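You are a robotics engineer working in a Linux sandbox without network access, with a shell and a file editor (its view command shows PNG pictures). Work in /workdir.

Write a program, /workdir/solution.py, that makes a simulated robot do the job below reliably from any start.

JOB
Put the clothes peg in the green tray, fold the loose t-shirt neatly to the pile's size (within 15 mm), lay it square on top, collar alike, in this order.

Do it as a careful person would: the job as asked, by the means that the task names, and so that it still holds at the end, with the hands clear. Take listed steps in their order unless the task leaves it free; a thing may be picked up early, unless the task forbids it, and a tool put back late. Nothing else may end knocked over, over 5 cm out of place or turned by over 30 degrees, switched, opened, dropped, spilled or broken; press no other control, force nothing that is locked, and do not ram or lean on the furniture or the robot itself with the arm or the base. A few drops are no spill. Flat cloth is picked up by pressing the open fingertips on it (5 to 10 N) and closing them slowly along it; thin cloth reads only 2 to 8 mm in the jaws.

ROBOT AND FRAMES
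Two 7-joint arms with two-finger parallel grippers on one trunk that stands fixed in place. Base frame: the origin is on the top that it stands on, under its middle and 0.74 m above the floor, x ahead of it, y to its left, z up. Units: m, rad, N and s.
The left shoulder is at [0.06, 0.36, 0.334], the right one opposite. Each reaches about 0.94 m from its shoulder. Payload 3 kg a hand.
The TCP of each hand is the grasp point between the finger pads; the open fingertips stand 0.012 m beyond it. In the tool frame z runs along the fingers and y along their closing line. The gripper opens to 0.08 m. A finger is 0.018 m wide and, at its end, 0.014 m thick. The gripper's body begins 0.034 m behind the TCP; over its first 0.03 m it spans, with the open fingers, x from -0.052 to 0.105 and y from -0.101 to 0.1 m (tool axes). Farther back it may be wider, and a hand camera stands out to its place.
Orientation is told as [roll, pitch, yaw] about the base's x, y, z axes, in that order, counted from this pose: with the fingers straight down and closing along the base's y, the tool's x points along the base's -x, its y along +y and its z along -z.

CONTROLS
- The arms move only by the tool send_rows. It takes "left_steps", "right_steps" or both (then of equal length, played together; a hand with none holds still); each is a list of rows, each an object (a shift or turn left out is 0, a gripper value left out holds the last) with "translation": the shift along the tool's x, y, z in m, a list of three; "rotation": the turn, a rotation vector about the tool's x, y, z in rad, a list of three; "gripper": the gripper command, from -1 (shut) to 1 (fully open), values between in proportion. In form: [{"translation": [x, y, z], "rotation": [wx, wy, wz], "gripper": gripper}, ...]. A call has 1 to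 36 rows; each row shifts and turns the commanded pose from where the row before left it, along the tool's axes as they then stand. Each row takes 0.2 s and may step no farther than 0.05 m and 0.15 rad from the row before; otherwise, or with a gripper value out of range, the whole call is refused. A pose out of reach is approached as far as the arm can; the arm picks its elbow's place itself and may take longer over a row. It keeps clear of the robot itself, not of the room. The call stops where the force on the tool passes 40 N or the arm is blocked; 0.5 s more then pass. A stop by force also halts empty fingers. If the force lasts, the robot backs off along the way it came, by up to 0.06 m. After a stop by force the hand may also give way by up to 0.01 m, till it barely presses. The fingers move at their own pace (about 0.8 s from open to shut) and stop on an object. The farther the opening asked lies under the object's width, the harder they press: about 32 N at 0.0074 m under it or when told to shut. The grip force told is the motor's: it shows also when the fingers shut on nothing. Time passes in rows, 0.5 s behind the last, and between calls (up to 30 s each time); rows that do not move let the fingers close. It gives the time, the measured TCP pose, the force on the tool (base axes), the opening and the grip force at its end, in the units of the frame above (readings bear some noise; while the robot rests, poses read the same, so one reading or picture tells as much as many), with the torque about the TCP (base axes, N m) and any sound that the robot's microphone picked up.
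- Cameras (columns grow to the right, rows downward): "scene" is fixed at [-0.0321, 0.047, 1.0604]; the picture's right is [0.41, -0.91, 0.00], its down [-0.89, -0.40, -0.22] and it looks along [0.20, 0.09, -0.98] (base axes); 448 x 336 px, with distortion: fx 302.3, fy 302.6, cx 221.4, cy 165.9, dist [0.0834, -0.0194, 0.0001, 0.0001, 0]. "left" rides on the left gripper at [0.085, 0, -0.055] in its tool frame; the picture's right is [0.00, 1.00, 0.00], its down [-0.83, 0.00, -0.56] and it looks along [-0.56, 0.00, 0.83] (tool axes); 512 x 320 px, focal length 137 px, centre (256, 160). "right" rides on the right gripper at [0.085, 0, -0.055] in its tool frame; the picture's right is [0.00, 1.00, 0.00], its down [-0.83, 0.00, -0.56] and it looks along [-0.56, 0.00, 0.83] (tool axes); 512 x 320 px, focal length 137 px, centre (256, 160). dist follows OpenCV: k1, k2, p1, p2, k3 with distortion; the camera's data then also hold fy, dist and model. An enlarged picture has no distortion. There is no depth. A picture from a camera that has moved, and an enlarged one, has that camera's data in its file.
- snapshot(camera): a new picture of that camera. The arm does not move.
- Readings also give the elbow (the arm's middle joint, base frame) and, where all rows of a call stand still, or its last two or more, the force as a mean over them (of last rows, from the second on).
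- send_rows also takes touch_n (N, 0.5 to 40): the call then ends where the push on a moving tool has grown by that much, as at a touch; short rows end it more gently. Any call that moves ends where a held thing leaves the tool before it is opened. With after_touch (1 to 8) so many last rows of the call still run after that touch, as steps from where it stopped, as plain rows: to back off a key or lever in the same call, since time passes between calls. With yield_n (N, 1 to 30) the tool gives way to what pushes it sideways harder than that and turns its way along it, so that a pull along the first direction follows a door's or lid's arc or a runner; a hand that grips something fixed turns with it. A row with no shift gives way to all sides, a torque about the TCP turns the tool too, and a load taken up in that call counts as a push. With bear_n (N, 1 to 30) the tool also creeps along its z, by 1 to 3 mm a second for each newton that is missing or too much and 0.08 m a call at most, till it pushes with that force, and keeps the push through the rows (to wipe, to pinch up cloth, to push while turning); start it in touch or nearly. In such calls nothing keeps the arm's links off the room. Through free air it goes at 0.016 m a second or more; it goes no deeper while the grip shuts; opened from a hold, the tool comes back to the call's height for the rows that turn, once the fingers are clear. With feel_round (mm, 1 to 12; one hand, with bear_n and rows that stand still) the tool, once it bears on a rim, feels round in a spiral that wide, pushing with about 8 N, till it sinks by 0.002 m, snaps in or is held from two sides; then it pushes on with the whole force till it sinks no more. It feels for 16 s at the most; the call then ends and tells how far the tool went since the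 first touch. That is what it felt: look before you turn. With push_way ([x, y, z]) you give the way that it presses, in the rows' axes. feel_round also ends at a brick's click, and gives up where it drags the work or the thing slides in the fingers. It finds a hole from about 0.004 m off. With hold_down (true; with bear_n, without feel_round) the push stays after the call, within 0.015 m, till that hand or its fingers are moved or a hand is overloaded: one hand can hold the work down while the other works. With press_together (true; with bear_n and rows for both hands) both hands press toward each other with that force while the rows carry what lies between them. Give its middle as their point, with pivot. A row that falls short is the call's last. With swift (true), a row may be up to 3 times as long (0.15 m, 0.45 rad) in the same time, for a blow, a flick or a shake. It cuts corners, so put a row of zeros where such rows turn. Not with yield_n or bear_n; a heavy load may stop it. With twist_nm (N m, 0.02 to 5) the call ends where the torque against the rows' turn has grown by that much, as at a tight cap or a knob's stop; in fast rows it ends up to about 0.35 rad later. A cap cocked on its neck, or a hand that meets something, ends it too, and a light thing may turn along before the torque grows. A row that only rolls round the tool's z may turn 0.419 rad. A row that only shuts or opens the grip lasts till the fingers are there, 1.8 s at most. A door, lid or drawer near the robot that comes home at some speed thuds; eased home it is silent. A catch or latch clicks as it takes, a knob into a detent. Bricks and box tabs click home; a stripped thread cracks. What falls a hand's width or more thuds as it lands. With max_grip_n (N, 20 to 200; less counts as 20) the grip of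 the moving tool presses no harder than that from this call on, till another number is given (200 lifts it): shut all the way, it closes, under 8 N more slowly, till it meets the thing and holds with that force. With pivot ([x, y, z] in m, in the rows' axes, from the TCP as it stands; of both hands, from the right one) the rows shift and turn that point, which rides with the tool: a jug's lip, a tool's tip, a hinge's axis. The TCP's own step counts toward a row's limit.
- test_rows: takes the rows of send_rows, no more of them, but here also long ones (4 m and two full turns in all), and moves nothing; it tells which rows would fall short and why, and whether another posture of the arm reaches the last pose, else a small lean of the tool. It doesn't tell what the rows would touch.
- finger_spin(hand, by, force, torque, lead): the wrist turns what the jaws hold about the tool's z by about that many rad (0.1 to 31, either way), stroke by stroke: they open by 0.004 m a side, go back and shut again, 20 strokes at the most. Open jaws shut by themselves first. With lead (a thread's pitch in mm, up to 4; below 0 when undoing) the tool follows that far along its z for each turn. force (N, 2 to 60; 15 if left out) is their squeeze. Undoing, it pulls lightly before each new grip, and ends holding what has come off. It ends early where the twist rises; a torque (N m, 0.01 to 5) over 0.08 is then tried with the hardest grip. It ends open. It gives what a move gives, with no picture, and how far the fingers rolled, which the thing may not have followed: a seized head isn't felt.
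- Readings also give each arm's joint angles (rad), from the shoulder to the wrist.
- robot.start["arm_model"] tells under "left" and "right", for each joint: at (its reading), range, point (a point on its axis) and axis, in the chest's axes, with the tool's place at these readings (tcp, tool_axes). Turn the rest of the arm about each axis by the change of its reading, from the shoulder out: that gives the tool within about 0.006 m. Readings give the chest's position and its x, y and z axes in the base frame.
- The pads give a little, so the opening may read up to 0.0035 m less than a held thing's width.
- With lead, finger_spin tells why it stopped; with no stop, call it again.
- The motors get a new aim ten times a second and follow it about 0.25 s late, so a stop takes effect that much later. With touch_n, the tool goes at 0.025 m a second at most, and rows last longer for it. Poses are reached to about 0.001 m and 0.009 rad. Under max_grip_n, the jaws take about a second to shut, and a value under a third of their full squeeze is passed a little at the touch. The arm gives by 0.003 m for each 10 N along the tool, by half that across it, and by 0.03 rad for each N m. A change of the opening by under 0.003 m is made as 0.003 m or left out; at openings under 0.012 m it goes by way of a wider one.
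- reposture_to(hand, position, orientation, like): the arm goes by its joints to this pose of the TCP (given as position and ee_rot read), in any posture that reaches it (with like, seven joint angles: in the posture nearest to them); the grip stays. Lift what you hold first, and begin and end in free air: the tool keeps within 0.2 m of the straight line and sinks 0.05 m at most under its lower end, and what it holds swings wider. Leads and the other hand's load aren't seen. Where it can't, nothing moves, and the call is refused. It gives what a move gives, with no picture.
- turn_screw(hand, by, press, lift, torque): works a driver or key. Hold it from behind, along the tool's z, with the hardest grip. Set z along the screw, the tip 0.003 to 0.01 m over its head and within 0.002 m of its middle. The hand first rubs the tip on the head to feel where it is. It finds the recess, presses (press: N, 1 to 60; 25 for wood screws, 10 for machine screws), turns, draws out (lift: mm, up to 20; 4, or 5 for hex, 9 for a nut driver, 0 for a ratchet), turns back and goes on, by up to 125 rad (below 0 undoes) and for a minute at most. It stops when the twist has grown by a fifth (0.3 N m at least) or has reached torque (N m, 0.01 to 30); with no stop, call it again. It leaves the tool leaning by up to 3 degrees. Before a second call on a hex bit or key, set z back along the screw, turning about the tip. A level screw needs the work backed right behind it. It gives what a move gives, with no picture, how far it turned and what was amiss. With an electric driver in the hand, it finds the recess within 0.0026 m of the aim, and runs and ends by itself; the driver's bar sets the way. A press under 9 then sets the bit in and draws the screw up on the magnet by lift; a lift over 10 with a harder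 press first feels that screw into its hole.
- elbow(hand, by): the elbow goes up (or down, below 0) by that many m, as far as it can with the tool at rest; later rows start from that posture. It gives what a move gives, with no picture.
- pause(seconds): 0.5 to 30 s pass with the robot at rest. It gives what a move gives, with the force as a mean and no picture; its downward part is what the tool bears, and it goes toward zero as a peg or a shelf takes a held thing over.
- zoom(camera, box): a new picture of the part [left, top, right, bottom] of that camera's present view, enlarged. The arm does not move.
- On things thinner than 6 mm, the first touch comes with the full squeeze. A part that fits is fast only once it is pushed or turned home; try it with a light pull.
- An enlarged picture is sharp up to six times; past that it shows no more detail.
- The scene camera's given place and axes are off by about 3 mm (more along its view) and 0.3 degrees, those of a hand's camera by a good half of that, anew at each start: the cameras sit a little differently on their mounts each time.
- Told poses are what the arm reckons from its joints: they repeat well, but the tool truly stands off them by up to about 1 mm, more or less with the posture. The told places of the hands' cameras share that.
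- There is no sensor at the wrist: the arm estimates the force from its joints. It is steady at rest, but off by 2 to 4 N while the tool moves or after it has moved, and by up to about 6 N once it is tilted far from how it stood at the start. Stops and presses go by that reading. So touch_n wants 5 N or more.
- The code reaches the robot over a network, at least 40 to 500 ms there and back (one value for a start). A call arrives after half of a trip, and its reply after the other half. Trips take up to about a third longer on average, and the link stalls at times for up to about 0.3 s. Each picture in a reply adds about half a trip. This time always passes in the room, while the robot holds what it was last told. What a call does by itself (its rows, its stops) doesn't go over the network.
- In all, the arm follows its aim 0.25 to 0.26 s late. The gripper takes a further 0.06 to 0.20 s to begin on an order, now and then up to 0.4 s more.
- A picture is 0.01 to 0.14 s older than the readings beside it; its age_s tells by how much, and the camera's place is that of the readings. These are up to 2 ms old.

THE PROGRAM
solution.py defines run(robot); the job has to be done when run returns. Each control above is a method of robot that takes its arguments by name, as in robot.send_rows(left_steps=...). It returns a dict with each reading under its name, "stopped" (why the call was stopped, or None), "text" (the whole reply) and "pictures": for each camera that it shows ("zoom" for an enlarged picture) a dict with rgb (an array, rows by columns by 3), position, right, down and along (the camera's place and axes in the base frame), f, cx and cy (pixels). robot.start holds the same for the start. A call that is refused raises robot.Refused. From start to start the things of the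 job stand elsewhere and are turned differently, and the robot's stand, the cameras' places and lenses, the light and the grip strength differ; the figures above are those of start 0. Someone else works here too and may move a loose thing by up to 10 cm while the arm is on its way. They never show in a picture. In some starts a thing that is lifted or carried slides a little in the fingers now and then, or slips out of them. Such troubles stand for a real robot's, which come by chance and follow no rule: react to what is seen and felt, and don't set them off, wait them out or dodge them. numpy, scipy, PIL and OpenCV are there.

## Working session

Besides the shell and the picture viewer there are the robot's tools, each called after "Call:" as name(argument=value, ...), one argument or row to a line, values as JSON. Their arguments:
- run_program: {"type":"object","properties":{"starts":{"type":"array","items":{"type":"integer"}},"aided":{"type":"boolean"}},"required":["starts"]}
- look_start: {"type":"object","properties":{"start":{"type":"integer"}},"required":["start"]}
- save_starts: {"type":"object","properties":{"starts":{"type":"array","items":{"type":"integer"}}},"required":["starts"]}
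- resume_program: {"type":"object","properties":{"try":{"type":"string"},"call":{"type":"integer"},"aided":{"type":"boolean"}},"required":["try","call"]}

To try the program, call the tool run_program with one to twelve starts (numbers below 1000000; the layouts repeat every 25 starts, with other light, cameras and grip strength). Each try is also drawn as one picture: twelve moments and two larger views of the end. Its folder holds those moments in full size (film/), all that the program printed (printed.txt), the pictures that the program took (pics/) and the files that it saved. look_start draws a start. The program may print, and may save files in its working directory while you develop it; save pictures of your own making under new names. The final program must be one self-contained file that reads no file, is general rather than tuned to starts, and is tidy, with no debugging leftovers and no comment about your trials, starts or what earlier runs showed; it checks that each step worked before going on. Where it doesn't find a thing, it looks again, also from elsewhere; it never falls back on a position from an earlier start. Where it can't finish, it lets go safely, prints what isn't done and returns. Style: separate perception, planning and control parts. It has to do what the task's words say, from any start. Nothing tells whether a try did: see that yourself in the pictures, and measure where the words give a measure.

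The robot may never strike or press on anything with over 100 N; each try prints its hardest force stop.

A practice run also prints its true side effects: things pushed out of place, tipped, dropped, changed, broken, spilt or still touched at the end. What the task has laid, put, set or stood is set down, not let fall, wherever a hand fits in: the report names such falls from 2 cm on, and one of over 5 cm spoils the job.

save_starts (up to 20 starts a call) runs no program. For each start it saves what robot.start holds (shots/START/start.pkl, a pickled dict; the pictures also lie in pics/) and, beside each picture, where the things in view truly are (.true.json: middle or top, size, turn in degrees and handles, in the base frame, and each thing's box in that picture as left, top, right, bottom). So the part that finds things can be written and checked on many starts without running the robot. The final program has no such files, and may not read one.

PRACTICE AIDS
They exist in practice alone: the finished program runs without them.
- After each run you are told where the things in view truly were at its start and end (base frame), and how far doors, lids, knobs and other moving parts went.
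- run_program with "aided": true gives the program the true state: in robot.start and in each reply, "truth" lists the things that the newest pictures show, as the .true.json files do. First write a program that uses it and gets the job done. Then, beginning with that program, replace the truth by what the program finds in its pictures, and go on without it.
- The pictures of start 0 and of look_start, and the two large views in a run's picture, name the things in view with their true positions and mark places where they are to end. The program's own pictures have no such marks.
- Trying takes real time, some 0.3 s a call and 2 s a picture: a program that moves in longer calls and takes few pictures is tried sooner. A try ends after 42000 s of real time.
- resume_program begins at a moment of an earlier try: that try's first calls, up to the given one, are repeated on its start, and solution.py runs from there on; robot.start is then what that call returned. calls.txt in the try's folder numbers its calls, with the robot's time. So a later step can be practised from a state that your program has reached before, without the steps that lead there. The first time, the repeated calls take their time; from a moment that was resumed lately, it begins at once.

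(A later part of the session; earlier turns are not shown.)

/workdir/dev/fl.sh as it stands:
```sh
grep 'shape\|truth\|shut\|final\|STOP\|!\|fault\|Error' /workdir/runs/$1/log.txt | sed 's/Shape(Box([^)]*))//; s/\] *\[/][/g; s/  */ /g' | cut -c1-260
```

```bash
cd /workdir; cat src/70_job.py
```

```text
# ================================================================ the job

LOAD_HEIGHT, STACKING_LOSS = 0.03, 0.004


class Job:
    def __init__(self, robot):
        chest = np.array(robot.start["chest position"])
        self.planner = ArmPlanner({hand: Arm(hand, robot.start["arm_model"][hand], chest) for hand in HANDS}, None)
        self.robot, self.hands = robot, Hands(robot, self.planner)
        self.undone = ["put the peg in the tray", "fold the t-shirt neatly and lay it on the pile"]
        self.shirt_spot = self.work_spot = self.workplace = self.held = None
        self.load = 0.0

    @property
    def room(self):
        return self.planner.room

    def do(self):
        self.survey()
        self.put_peg_in_tray()
        del self.undone[0]
        for tolerance in (0.012, 0.013, 0.015, 0.025):
            if self.load:
                self.attempt(self.take_off_pile)
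            self.make_room()
            if self.attempt(self.fold_and_stack, self.lay_flat(), tolerance):
                del self.undone[0]
                return
        raise Trouble("the t-shirt did not come out neat")

    def attempt(self, step, *arguments):
        """Runs a step. If it goes wrong, sets down what is held and returns None."""
        try:
            return step(*arguments)
        except Trouble:
            self.hands.set_down(self.work_spot)
            return None

    # ---------------------------------------------------------------- finding things

    def look_round(self):
        """Pictures to all sides, taken by rolling the wrists where they are."""
        pictures = []
        for hand, roll in itertools.product(HANDS, (1.3, -0.8, -2.85)):
            if self.hands.reposture(hand, np.r_[self.hands.joints()[hand][:6], roll]):
                pictures.append(self.hands.call("snapshot", camera=hand)["pictures"][hand])
        return pictures

    def search_spots(self):
        """Places from which the table in reach can be searched."""
        spots = area_points(Box(self.room.table.centre, self.room.table.angle, self.room.table.size - 0.4), 0.3)
        spots = spots[np.max([self.room.ease(hand, spots) for hand in HANDS], 0) > -0.05]
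        return list(spots[np.argsort(dist(spots, (0.35, 0.0)))])

    def survey(self):
        pictures = list(self.robot.start["pictures"].values()) + self.look_round()
        further = None
        while True:
            survey = Survey(pictures)
            table = survey.table()
            tray_spot, spots = survey.tray_spot(table), survey.cloth_spots(table)
            rough = Box(np.mean(spots or [WORK_AREA.centre], 0), 0.0, (0.2, 0.2), PILE_HEIGHT)
            self.planner.room = Room(table, rough, rough, [])
            if tray_spot is not None and len(spots) == 2 and self.identify(table, tray_spot, spots, pictures):
                return
            further = self.search_spots() if further is None else further
            if not further:
                raise Trouble("the tray, the pile and the loose t-shirt were not all found")
            pictures.append(self.hands.look(further.pop(0), 0.4))

    def identify(self, table, tray_spot, spots, pictures):
        """Looks closely at the tray and at the two patches of cloth, of which the squarer one is the pile."""
        pictures += [self.hands.look(spot, 0.26) for spot in (*spots, tray_spot)]
        tray = find_tray(pictures[-1], tray_spot)
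        boxes = [find_pile(picture, spot) for picture, spot in zip(pictures[-3:], spots)]
        which = int(boxes[1][1] > boxes[0][1])
        pile, fill = boxes[which]
        if tray is None or fill < 0.83:
            return False
        self.shirt_spot = spots[1 - which]
        known = [tray, pile, around(self.shirt_spot, 0.22)]
        self.planner.room = Room(table, pile, tray, Survey(pictures).other_things(table, known))
        self.work_spot = spread_places(self.room, 1, False).best()[0][0].world([0.16, 0])
        return True

    def see_shirt(self, radius=0.31, z=0.004):
        """The loose shirt, whole if that can be."""
        cloth, spots = None, [self.shirt_spot, *self.search_spots()]
        for tries in range(len(spots)):
            spot = cloth.centre if cloth else spots[tries]
            cloth = find_cloth(self.hands.look(spot, radius + 0.04 * tries), spot, self.room, z)
            if cloth and (cloth.whole or tries >= 2):
                self.shirt_spot = cloth.centre
                return cloth
        raise Trouble("the loose t-shirt was not found")

    def see_pile(self, expected):
        """Finds the pile again, whose size and whose collar's end are known."""
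        for radius in (0.22, 0.3, 0.36):
            box, fill = find_pile(self.hands.look(expected.centre, radius), expected.centre, PILE_HEIGHT + self.load)
            if fill > 0.75:
                period = math.pi if box.size[0] > 1.1 * box.size[1] else math.pi / 2
                self.room.pile = moved(expected, box.centre, expected.angle + wrap(box.angle - expected.angle, period))
                return box
        raise Trouble("the pile was not found again")

    # ---------------------------------------------------------------- the peg

    def peg_in(self, picture, spot, size):
        free = lambda points: (np.minimum(self.room.fixed_gap(points), self.room.pile.gap(points)) > 0.005) & (
            self.room.table.gap(points) < -0.01)
        return find_peg(picture, around(spot, size), free)

    def peg_is_in_tray(self):
        picture = self.hands.look(self.room.tray.centre, 0.17)
        tray = self.room.tray = find_tray(picture, self.room.tray.centre) or self.room.tray
        peg = find_peg(picture, around(tray.centre, 0.25), lambda points: tray.gap(points) < -0.01, 0.004)
        return peg is not None and tray.gap(peg.corners()).max() < 0.004

    def put_peg_in_tray(self):
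        for spot in 2 * [self.shirt_spot, self.work_spot, *self.search_spots()]:
            peg = self.peg_in(self.hands.look(spot, 0.36), spot, 0.75)
            if peg and self.attempt(self.move_peg, peg) and self.peg_is_in_tray():
                return
        if not self.peg_is_in_tray():
            raise Trouble("the peg was not found or could not be moved")

    def move_peg(self, peg):
        """Carries the peg to the tray or, if no hand reaches both, to where the other hand can take it over."""
        try:
            return self.carry_peg(peg, self.room.tray)
        except NoRoom:
            self.carry_peg(peg, handover_place(self.room, self.see_shirt()))
            return False

    def carry_peg(self, peg, place):
        hands = self.hands
        for _ in range(4):
            move, route, idle = self.planner.choose(peg_moves(self.planner, peg, place), enough=0.004)
            (hand, path), aimed = next(iter(route.items())), peg
            hands.hover(route, idle)
            picture = hands.picture(hand, aimed.centre, 0.15)
            peg = self.peg_in(picture, aimed.centre, 0.14) or self.peg_in(picture, aimed.centre, 0.32)
            if peg is None:
                return False
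            if dist(peg.centre, aimed.centre) < 0.012 and abs(wrap(peg.angle - aimed.angle, math.pi)) < 0.2:
                break
        path[:4, :2] += peg.centre - aimed.centre
        if not hands.descend(route, 0.034, touch_n=12) or hands.shut({hand: 0.0}) or hands.opening(hand) > 0.025:
            hands.set_opening([hand], 0.04)
            raise Trouble("the fingers got no hold of the peg")
        hands.carry({hand: path[3:5]}, move.step)
        if place is self.room.tray:
            self.room.tray = find_tray(hands.picture(hand, place.centre, 0.2), place.centre) or place
            path[4:, :2] += self.room.tray.centre - place.centre
            path[4:, 5] += np.clip(wrap(self.room.tray.angle - place.angle, math.pi), -0.5, 0.5)
        hands.carry({hand: [raised(path[5], path[5, 2] + 0.04)]}, move.step)
        hands.play({hand: [path[5]]}, step=0.01, touch_n=6)
        hands.let_go(move, route)
        return True

    # ---------------------------------------------------------------- the pile

    def slide_pile(self, *ways):
        """Slides the pile to a goal, each stroke in the first of the ways that is open. Returns whether it is there."""
        for _ in range(14):
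            if ways[0].miss() < 1:
                break
            for sliding in ways:
                with contextlib.suppress(NoRoom):
                    expected, route, idle = sliding.next_stroke()
                    (self.hands.push if isinstance(sliding, Pushing) else self.hands.drag)(route, idle)
                    break
            else:
                break
            self.see_pile(expected)
        return ways[0].miss() < 1.3

    def drag_pile(self, goal, cloth):
        return self.slide_pile(Dragging(self.planner, goal, (0.012, 0.08), cloth))

    def return_pile(self):
        """Puts the pile back where it stood; pressing on a shirt that lies on it is the last resort."""
        if not self.load:
            return self.drag_pile(self.room.pile_home, self.see_shirt().outline)
        return self.slide_pile(*[way(self.planner, self.room.pile_home, (0.024, 0.24)) for way in (Pushing, Dragging)])

    def make_room(self):
        cloth = self.see_shirt(0.26).outline
        self.attempt(self.drag_pile, parking_place(self.room, cloth), cloth)
        self.workplace = Workplace(self.planner)

    def check_pile(self):
        """Looks where the pile is. If somebody has moved it, it belongs there from now on."""
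        old = self.room.pile
        self.see_pile(old)
        if dist(self.room.pile.centre, old.centre) > 0.04 > dist(old.centre, self.room.pile_home.centre):
            self.room.pile_home = self.room.pile

    # ---------------------------------------------------------------- spreading the shirt

    def hang_frames(self, near):
        order = sorted(HANDS, key=lambda hand: -dist(SHOULDER[hand], self.room.pile_home.centre))
        return {hand: hang_places(self.room, hand, near).best()[0][0] for hand in order}

    def hang(self, moves):
        """Lifts the shirt with one hand and lets its end trail on the table. Returns that hand."""
        move, route = self.hands.take(moves, enough=0.0)
        (holder, path), = self.hands.refit(move, route).items()
        self.hands.carry({holder: path[:-2]}, move.step)
        return holder

    def take_off_pile(self):
        pile = self.room.pile
        grip = pose(pile.world([0.06, 0.06]), pile.height + PINCH_HEIGHT + 0.003, pile.angle)
        self.hang(hang_move(hand, grip, frame) for hand, frame in self.hang_frames(self.work_spot).items())
        self.load, self.shirt_spot = 0.0, self.work_spot
        self.hands.set_down(self.work_spot)

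    def hang_and_spread(self, cloth, failures):
        """Lets the shirt hang from a corner, takes its lowest point with the other hand and lays it out between them."""
        frames = self.hang_frames(self.workplace.spreading[0][0].centre)
        corners = fresh_corners(cloth, self.held or [cloth.centre])
        holder = self.hang(hang_move(hand, pinch_pose(self.room, corner, turn), frames[hand])
                           for corner in corners[failures % len(corners):] + corners for hand in frames
                           for turn in PINCH_TURNS if self.room.ease(hand, corner.point) > -0.06)
        spot = frames[holder].world([0.06, 0])
        tail = find_cloth(self.hands.look(spot, 0.19, holder), spot, self.room)
        if tail is None:
            raise Trouble("the t-shirt did not hang from the hand")
        held, tip = self.hands.pose(holder), tail_corner(tail, direction(frames[holder].angle))
        grips = [{holder: held, OTHER[holder]: pinch_pose(self.room, tip, turn)} for turn in PINCH_TURNS]
        self.spread(grips, dist(tip.point, held[:2]) + held[2] - 0.03, staying=self.hands.joints([holder]))
        return "hung"

    def spread(self, grips, span, **choice):
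        moves = (spread_move(two, span, *place) for two in grips for place in self.workplace.spreading)
        self.note_landing(self.hands.handle(moves, **choice))

    def note_landing(self, move):
        self.shirt_spot, self.held = move.landing_spot(), [path[-1, :2] for path in move.paths.values()]

    def spread_by(self, corners):
        """Takes two corners of the lying shirt and lays it out between them."""
        pairs = sorted(itertools.permutations(corners), key=lambda two: -self.room.pair_ease(two[0].point, two[1].point))
        grips = [{hand: pinch_pose(self.room, corner, turn) for hand, corner, turn in zip(HANDS, pairs[0], turns)}
                 for turns in itertools.product(PINCH_TURNS, repeat=2)]
        self.spread(grips, dist(corners[0].point, corners[1].point) + 0.02)
        return "spread"

    def lay_by_hem(self, hem, face_up, may_turn=True):
        """Lays the shirt face down by its hem where it can be folded."""
        inward, face = unit(left_of(hem[1] - hem[0])), -1 if face_up else 1
        try:
            move, route = self.hands.take(
                hem_move(*hem[::side * face], inward, frame, side) for frame, side in 2 * self.workplace.folding)
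        except NoRoom:
            if may_turn:
                return self.lay_by_hem(*self.turn_hem(hem, inward, face_up), may_turn=False)
            raise
        self.hands.lay(move, route)
        self.note_landing(move)
        return "laid"

    def turn_hem(self, hem, inward, face_up):
        """Puts the hem down where either hand reaches either corner. Returns it, and whether the face is now up."""
        grabs = sorted((1, -1), key=lambda grab: -self.room.pair_ease(*hem[::grab]))
        options = {hem_move(*hem[::grab], inward, frame, side, RUMPLED_LENGTH): (frame, face_up == (grab == side))
                   for grab in grabs for frame, side in 2 * self.workplace.swapping}
        move = self.hands.handle(options)
        self.note_landing(move)
        frame, face_up = options[move]
        hem = corners_near(self.see_shirt(0.25), hem_corners(frame, 1))
        if hem is None:
            raise Trouble("the hem did not stay where it was put")
        return hem, face_up

    def lay_flat(self):
        """Works the shirt till it lies flat and face down. Returns its shape."""
        done, self.held = [], None
        for _ in range(30):
            cloth = self.see_shirt()
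            hem = cloth.hem()
            if hem and done[-1:] == ["laid"] and not cloth.shows_print:
                if lies_flat(spread_shape(cloth, hem), 0.012):
                    return spread_shape(cloth, hem)
                done.append("uneven")
            since = list(itertools.takewhile(lambda step: step != "hung", reversed(done)))
            if hem and since[:1] == ["uneven"] and since.count("uneven") == 2:
                done.append(self.attempt(self.spread_by, outer_corners(cloth, spread_shape(cloth, hem))))
            elif hem and len(since) < 12 and since.count(None) < 3:
                done.append(self.attempt(self.lay_by_hem, hem, cloth.shows_print))
            elif done and since in ([], ["spread"]) and cloth.size > UNFURLED_AREA:
                done.append(self.attempt(self.spread_by, sleeve_tips(cloth, self.held)))
            else:
                done.append(self.attempt(self.hang_and_spread, cloth, since.count(None)))
        raise Trouble("the t-shirt could not be laid flat")

    # ---------------------------------------------------------------- folding and stacking

    def fold(self, shape, moves, middle, radius, z):
        """Makes a fold and measures the shirt, now round that middle. A try that left it as it was is made again."""
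        for _ in range(3):
            done = self.attempt(self.hands.handle, 2 * moves)
            self.shirt_spot = shape.at(*middle)
            cloth = self.see_shirt(radius, z)
            if done:
                return Shape(cloth.outline, shape.frame.centre, shape.frame.angle)
            if np.abs(cloth.depth(shape.outline)).max() > 0.02:
                break
        raise Trouble("a fold could not be made")

    def fold_sides(self, flat, width):
        """Folds both sides of the flat shirt in, a little more at the hem. Returns the strip."""
        lines = width / 2 - np.array([0.008, -0.002])
        shape = self.fold(flat, side_fold_moves(flat, 1, lines), (SHIRT_LENGTH / 2, -0.04), 0.28, 0.004)
        misses = np.array([shape.edge(1, *part).mean() for part in ((0.015, 0.05), (0.27, 0.36))]) - lines
        if np.abs(misses).max() > 0.025:
            raise Trouble("the first side was not folded in straight")
        moves = side_fold_moves(shape, -1, 0.7 * misses - lines)
        return self.fold(shape, moves, (SHIRT_LENGTH / 2, 0), 0.26, 0.008).centred(0.03, 0.36)

    def fold_across(self, strip, length):
        """Folds the strip's collar end over. Returns the folded shirt, face up and measured from its fold."""
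        folded = self.fold(strip, cross_fold_moves(strip, length), (0.08, 0), 0.2, 0.014)
        fold = folded.at(np.median(folded.end(1, -0.07, 0.07)), 0)
        return Shape(folded.outline, fold, folded.frame.angle + math.pi).centred(0.03, 0.17)

    def stack(self, package):
        """Lays the folded shirt on the pile, which is first slid up to it."""
        self.check_pile()
        if not self.drag_pile(stacking_place(package, self.room.pile), package.outline):
            raise Trouble("the pile could not be brought to the folded t-shirt")
        move, route = self.hands.take(3 * stack_moves(package, self.room.pile), enough=0.005)
        self.load = LOAD_HEIGHT
        self.hands.lay(move, route)

    def fold_and_stack(self, flat, tolerance):
        length, width = np.minimum(self.room.pile.size, LARGEST_FOLD)
        strip = self.fold_sides(flat, width - 0.005)
        if strip_fault(strip, width) > tolerance:
            raise Trouble("the sides were not folded in neatly")
        package = self.fold_across(strip, length + STACKING_LOSS)
        if package_fault(package, length + STACKING_LOSS, width) > tolerance:
            raise Trouble("the t-shirt was not folded across neatly")
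        self.stack(package)
        fault = stack_fault(self.hands.look(self.room.pile.centre, 0.24, highest=0.24), self.room.pile)
        self.attempt(self.return_pile)
        return fault < tolerance + 0.003

    def finish(self):
        """Lets go of everything and puts the pile back where it was."""
        if self.work_spot is not None:
            self.hands.set_down(self.work_spot)
            if not any(self.attempt(self.return_pile) for _ in range(2)):
                print("Not done: put the pile back in its place.")


def run(robot):
    job = Job(robot)
    try:
        job.do()
    except (Trouble, robot.Refused) as trouble:
        print(f"Not done: {', '.join(job.undone)} ({trouble}).")
    job.finish()
```

```bash
cd /workdir; cat src/10_geom.py src/30_cloth.py
```

```text
import collections
import contextlib
import functools
import heapq
import itertools
import math

import cv2
import numpy as np
from scipy import ndimage, optimize
from scipy.spatial.transform import Rotation

cv2.setNumThreads(1)

HANDS = ("left", "right")
OTHER = {"left": "right", "right": "left"}
SHOULDER = {"left": np.array([0.06, 0.36]), "right": np.array([0.06, -0.36])}
FINGERS_DOWN = np.diag([-1.0, 1.0, -1.0])
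FULL_OPENING, TIP_LENGTH = 0.08, 0.012


class Trouble(Exception):
    """A step did not work out; the message says which."""


class NoRoom(Trouble):
    """A step could not be planned; nothing was touched."""


# ================================================================ geometry

def unit(v):
    v = np.asarray(v, float)
    return v / np.maximum(np.linalg.norm(v, axis=-1, keepdims=True), 1e-9)


def heading(v):
    v = np.asarray(v)
    return np.arctan2(v[..., 1], v[..., 0])


def direction(angle):
    return np.stack([np.cos(angle), np.sin(angle)], -1)


def left_of(v):
    return np.asarray(v)[..., ::-1] * [-1, 1]


def wrap(angle, period=2 * math.pi):
    return (angle + period / 2) % period - period / 2


def dist(a, b):
    return np.linalg.norm(np.asarray(a, float) - b, axis=-1)


def turn_2d(angle):
    c, s = math.cos(angle), math.sin(angle)
    return np.array([[c, -s], [s, c]])


def pose(xy, z, yaw, pitch=0.0, roll=0.0):
    """A hand's pose: x, y, z of the TCP when upright; roll, pitch and yaw about the fingertips."""
    return np.array([xy[0], xy[1], z, roll, pitch, yaw], float)


def poses_of(points, z, yaws, pitch=0.0):
    return np.stack(np.broadcast_arrays(points[..., 0], points[..., 1], z, 0.0, pitch, yaws), -1)


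def raised(hand_pose, z):
    return np.r_[hand_pose[:2], z, hand_pose[3:]]


def tool_axes(angles):
    angles = np.asarray(angles, float)
    turns = Rotation.from_euler("xyz", angles.reshape(-1, 3)).as_matrix()
    return turns.reshape(angles.shape + (3,)) @ FINGERS_DOWN


def lean_shift(axes):
    """What has to be added to the TCP of a hand with these axes to get the place in its pose."""
    return TIP_LENGTH * (axes[..., 2] + [0, 0, 1])


class Box:
    """A rectangle on the table: centre, heading of its first axis, size along both axes, height."""

    def __init__(self, centre, angle, size, height=0.0):
        self.centre, self.angle = np.array(centre, float), float(angle)
        self.size, self.height = np.array(size, float), height

    def local(self, points):
        return (np.asarray(points) - self.centre) @ turn_2d(self.angle)

    def world(self, points):
        return np.asarray(points) @ turn_2d(self.angle).T + self.centre

    def corners(self):
        return self.world(np.array([[1, 1], [-1, 1], [-1, -1], [1, -1]]) * self.size / 2)

    def gap(self, points):
        """Distance from the outline, below 0 inside."""
        over = np.abs(self.local(points)) - self.size / 2
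        return np.linalg.norm(np.maximum(over, 0), axis=-1) + np.minimum(over.max(-1), 0)


# ================================================================ perception: the loose shirt

BODY_WIDTH, SHIRT_LENGTH, UNFURLED_AREA, LARGEST_FOLD = 0.318, 0.43, 0.087, (0.231, 0.189)
Corner = collections.namedtuple("Corner", "point inward angle")


def hidden_by(box, view, picture, z):
    """The part of a top view at height z that a box covers in the picture."""
    eye = np.asarray(picture["position"])
    corners = np.vstack([eye[:2] + (box.corners() - eye[:2]) * (eye[2] - z) / (eye[2] - h) for h in (0, box.height)])
    cells = (view.area.local(corners) + view.area.size / 2) / view.step
    mask = np.zeros(view.seen.shape, "u1")
    return cv2.fillConvexPoly(mask, cv2.convexHull(cells[:, ::-1].round().astype("i4")), 1) > 0


def find_cloth(picture, spot, room, z=0.004):
    """The largest patch of cloth on the table that is not the pile, or None."""
    view = TopView(picture, around(spot, 0.96), z)
    hidden = view.grown(hidden_by(room.pile, view, picture, z) | hidden_by(room.tray, view, picture, z), 0.008)
    plain = (view.warmth > CLOTH_WARMTH) & ~hidden & (room.table.gap(view.points) < 0.012)
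    blobs = view.blobs(view.opened(view.closed(plain, 0.004), 0.003), 0.004)
    return Cloth(view, blobs[0], plain) if blobs else None


class Cloth:
    """The outline of a patch of cloth, running anticlockwise, and what can be told from it."""

    def __init__(self, view, mask, plain):
        self.area, self.step = view.area, view.step
        self.outline = ndimage.gaussian_filter1d(view.outline(mask), 1.0, axis=0, mode="wrap")
        self.centre, self.size = view.points[mask].mean(0), mask.sum() * view.step ** 2
        if (left_of(self.outline - self.centre) * np.roll(self.outline - self.centre, -1, 0)).sum() < 0:
            self.outline = self.outline[::-1]
        self.whole = not (view.grown(mask, 0.006) & ~view.seen).any()
        self.shows_print = (view.opened(mask & ~plain, 0.004).sum() * view.step ** 2) > 3e-4
        self.depths = (ndimage.distance_transform_edt(mask) - ndimage.distance_transform_edt(~mask)).astype("f4") * view.step

    def depth(self, points):
        """How far points lie inside the outline; below 0 outside."""
        cells = (self.area.local(points) + self.area.size / 2) / self.step
        return ndimage.map_coordinates(self.depths, cells.reshape(-1, 2).T, order=1, mode="nearest").reshape(cells.shape[:-1])

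    def farthest(self, way):
        return self.outline[np.argmax(self.outline @ way)]

    def corners(self, widest=2.45):
        span = round(0.03 / self.step)
        before, after = (np.roll(self.outline, shift, 0) - self.outline for shift in (span, -span))
        angles = (heading(before) - heading(after)) % (2 * math.pi)
        sharpest = (angles == ndimage.minimum_filter1d(angles, span + 1, mode="wrap")) & (angles < widest)
        return [Corner(self.outline[i], direction(heading(after[i]) + angles[i] / 2), angles[i]) for i in np.flatnonzero(sharpest)]

    def hem(self):
        """The two corners between which a straight edge of the body's width runs, with square sides; or None."""
        found = []
        for a, b in itertools.permutations([corner.point for corner in self.corners()], 2):
            side = np.linspace(0.02, 0.17, 10)[:, None] * unit(left_of(b - a))
            misfit = np.abs(self.depth(np.vstack([np.linspace(a, b, 20), a + side, b + side]))).mean()
            if 0.8 < dist(a, b) / BODY_WIDTH < 1.1 and misfit < 0.014 and self.size > UNFURLED_AREA:
                found.append((misfit, a, b))
        return min(found, key=lambda option: option[0])[1:] if found else None


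class Shape:
    """An outline measured along an axis that runs from the hem toward the collar; across is to its left."""

    def __init__(self, outline, origin, angle):
        self.outline, self.frame = outline, Box(origin, angle, (0, 0))
        self.along, self.across = self.frame.local(outline).T

    def at(self, along, across):
        return self.frame.world([along, across])

    def edge(self, side, low, high):
        """Where one long edge lies across the axis, at even steps between two places along it."""
        near = np.abs(self.along - np.linspace(low, high, 9)[:, None]) < 0.004
        return side * np.where(near, side * self.across, 0).max(1)

    def middle(self, low, high):
        return (self.edge(1, low, high) + self.edge(-1, low, high)) / 2

    def width(self, low, high):
        return self.edge(1, low, high) - self.edge(-1, low, high)

    def end(self, side, low, high):
        """Where one end lies along the axis, at even steps between two places across it."""
        near = np.abs(self.across - np.linspace(low, high, 9)[:, None]) < 0.004
        return side * np.where(near, side * self.along, -1).max(1)

    def neck(self, side=1):
        """The middle between the two tips of the collar at one end, along and across."""
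        tips = [np.argmax(np.where(np.abs(self.across - 0.055 * sign) < 0.04,
                                   side * self.along + 0.2 * sign * self.across, -1)) for sign in (1, -1)]
        return self.along[tips].mean(), self.across[tips].mean()

    def centred(self, low, high):
        """The same cloth, measured along the middle between its long edges and from its near end on."""
        slope, offset = np.polyfit(np.linspace(low, high, 9), self.middle(low, high), 1)
        turned = Shape(self.outline, self.at(0, offset), self.frame.angle + math.atan(slope))
        return Shape(self.outline, turned.at(np.median(turned.end(-1, -0.07, 0.07)), 0), turned.frame.angle)


def spread_shape(cloth, hem):
    shape = Shape(cloth.outline, (hem[0] + hem[1]) / 2, heading(hem[1] - hem[0]) + math.pi / 2).centred(0.03, 0.21)
    along, across = shape.neck()
    return Shape(cloth.outline, shape.frame.centre, shape.frame.angle + np.clip(across / max(along, 0.2), -0.05, 0.05))


def lies_flat(shape, tolerance):
    """Whether the body shows its full width and length, straight, with the shoulders out."""
    length, off_middle = shape.neck()
    sides = [np.abs(side * shape.edge(side, 0.03, 0.2) - BODY_WIDTH / 2).mean() for side in (1, -1)]
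    shoulders = [side * shape.edge(side, 0.27, 0.34).mean() for side in (1, -1)]
    return (abs(length - SHIRT_LENGTH) < 1.5 * tolerance and abs(off_middle) < tolerance and max(sides) < tolerance
            and min(shoulders) > BODY_WIDTH / 2 - tolerance and shape.width(0.03, 0.2).mean() > BODY_WIDTH - 0.8 * tolerance)


def strip_fault(strip, width):
    """By how much (m) a shirt with its sides folded in misses the width, straight edges or a collar in the middle."""
    length, off_middle = strip.neck()
    upper = strip.width(0.22, length - 0.05)
    return max(np.ptp(strip.across) - width, width - 0.004 - upper.mean(), width + 0.006 - np.ptp(strip.across),
               0.8 * abs(off_middle), 0.5 * abs(length - SHIRT_LENGTH))


def package_fault(package, length, width):
    """By how much (m) a folded shirt misses the size, a square fold or a collar in the middle."""
    return max(abs(np.ptp(package.across) - width - 0.004), abs(package.along.max() - length),
               0.7 * np.ptp(package.end(-1, -0.07, 0.07)), 0.7 * abs(package.neck()[1]))


def stack_fault(picture, pile):
    """By how much (m) the shirt on the pile stands out over its edges or has its print off the middle."""
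    view = TopView(picture, around(pile.centre, 0.5, pile.angle), pile.height + 0.014)
    plain = view.warmth > CLOTH_WARMTH
    blob = nearest_blob(view, view.blobs(view.opened(plain, 0.003), 0.01), pile.centre)
    prints = [] if blob is None else view.blobs(view.opened(blob & ~plain, 0.008), 0.0015)
    if not prints:
        return 1.0
    over = (np.abs(view.local[blob]) - pile.size / 2).max()
    misfit = np.abs(np.ptp(view.local[blob], axis=0) - pile.size).max()
    return max(over, misfit, 0.7 * abs(view.local[prints[0]][:, 1].mean()))


def fresh_corners(cloth, tried):
    """The corners, first those that are sharp and far from some points."""
    return sorted(cloth.corners(2.7), key=lambda corner: 0.02 * corner.angle - dist(tried, corner.point).min())


def corners_near(cloth, points):
    """The corners that lie close to some points, or None."""
    found = [min((corner.point for corner in cloth.corners(2.7)), key=functools.partial(dist, point)) for point in points]
    return found if dist(found, points).max() < 0.05 else None


def outer_corners(cloth, shape):
    """The corners of a laid-out shirt that stand farthest out toward its sleeves."""
    return [max(cloth.corners(2.7), key=lambda corner: shape.frame.local(corner.point) @ [0.45, side]) for side in (1, -1)]


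def tail_corner(cloth, drawn):
    """The last tip of cloth that has been drawn out in a direction."""
    tip = cloth.farthest(-drawn)
    corners = [corner for corner in cloth.corners(2.3) if (corner.point - tip) @ drawn < 0.025]
    return min(corners, key=lambda corner: corner.angle * 0.02 + corner.point @ drawn, default=Corner(tip, drawn, math.pi))


def sleeve_tips(cloth, held):
    """For a shirt that was laid down by two points across its body: the deepest corner and the held one far from it."""
    corners = cloth.corners(2.7)
    down = unit(left_of(held[1] - held[0]))
    down = down * np.sign((cloth.centre - held[0]) @ down)
    anchor = max(held, key=lambda point: dist(point, cloth.farthest(down)))
    way = down + 0.8 * unit(sum(held) - 2 * anchor)
    near = min(corners, key=lambda corner: dist(corner.point, anchor) + 0.01 * corner.angle)
    deep = [corner for corner in corners if (corner.point - anchor) @ down > 0.12] or corners
    return near, max(deep, key=lambda corner: corner.point @ way - 0.02 * corner.angle)
```

```bash
cd /workdir/dev; export OMP_NUM_THREADS=1; for s in 102 103 104 105 107 108 111; do echo == $s; sh fl.sh 060_start$s | grep -A12 package_fault | grep 'final\|fault\|truth' | head -5; done; python3 sv.py 060:102 060:103 060:104 060:105 060:107 060:108 060:111
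```

```text
== 102
[277 73m] < package_fault 0.010
[326 78m] truth bodies [([9, -12], -3.4), ([2, 0], 0.6)] pts [[65, 12, 47], [68, -39, 51], [-26, -27, 51], [55, 57, 52], [109, -30, 43]] 0.075 0.31
[326 78m] final [[63, 12], [65, -40], [-28, -27], [54, 57], [106, -31]] z 43 rect [[97, 97], [-104, 94], [-110, -96], [89, -104]] 0.075 0.31 pile err [-2 0] -0.6
[326 78m] < stack_fault 0.021
== 103
[228 65m] < package_fault 0.005
[284 73m] truth bodies [([7, -12], -3.5), ([-1, 0], 0.5)] pts [[63, 0, 56], [72, -47, 56], [-34, -88, 47], [52, 63, 66], [106, -8, 43]] 0.077 0.29
[284 73m] final [[64, -1], [72, -48], [-34, -87], [54, 62], [107, -10]] z 43 rect [[86, 105], [-112, 85], [-108, -82], [93, -91]] 0.077 0.29 pile err [1 0] -0.5
[284 73m] < stack_fault 0.016
== 104
[160 41m] < package_fault 0.009
[201 49m] truth bodies [([2, -9], -4.1), ([-1, 3], -0.1)] pts [[65, 9, 55], [72, -53, 51], [11, -54, 51], [-14, 32, 51], [108, -16, 43]] 0.075 0.31
[201 49m] final [[66, 6], [73, -55], [12, -57], [-13, 29], [109, -19]] z 43 rect [[102, 88], [-97, 92], [-108, -93], [101, -106]] 0.075 0.31 pile err [ 1 -3] 0.1
[201 49m] < stack_fault 0.015
== 105
[166 42m] < package_fault 0.006
[254 50m] truth bodies [([1, -9], -4.2), ([5, 4], 0.8)] pts [[64, 48, 50], [66, -18, 50], [-35, -65, 48], [44, 79, 53], [105, -11, 43]] 0.075 0.3
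[254 50m] final [[59, 44], [60, -23], [-41, -69], [39, 74], [99, -16]] z 43 rect [[82, -104], [96, 100], [-110, 91], [-113, -81]] 0.075 0.3 pile err [-6 -4] -0.8
[254 50m] < stack_fault 0.015
== 107
[170 46m] < package_fault 0.008
[245 55m] truth bodies [([5, -3], -3.1), ([1, 2], 0.9)] pts [[64, 25, 54], [56, -40, 50], [2, -93, 55], [-15, 90, 56], [110, 3, 43]] 0.077 0.3
[245 55m] final [[64, 22], [55, -43], [0, -95], [-14, 88], [110, -1]] z 43 rect [[103, -88], [97, 102], [-105, 84], [-116, -89]] 0.077 0.3 pile err [-1 -2] -0.9
[245 55m] < stack_fault 0.022
== 108
[242 68m] < package_fault 0.005
[286 72m] truth bodies [([12, 1], -3.2), ([3, 3], 0.8)] pts [[75, 16, 49], [71, -19, 57], [-5, -36, 50], [17, 45, 50], [113, 0, 43]] 0.073 0.29
[286 72m] final [[72, 12], [68, -22], [-8, -39], [15, 42], [110, -5]] z 43 rect [[97, -87], [108, 88], [-106, 92], [-114, -81]] 0.073 0.29 pile err [-3 -3] -0.8
[286 72m] < stack_fault 0.007
== 111
[273 88m] < package_fault 0.005
[323 93m] truth bodies [([8, -5], -3.4), ([1, 1], 0.6)] pts [[73, 23, 50], [64, -58, 50], [34, -66, 50], [3, 52, 52], [108, -2, 44]] 0.074 0.3
[323 93m] final [[73, 21], [62, -60], [33, -68], [3, 51], [107, -4]] z 44 rect [[106, -97], [101, 94], [-109, 86], [-110, -87]] 0.074 0.3 pile err [-1 -1] -0.6
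[323 93m] < stack_fault 0.011
```

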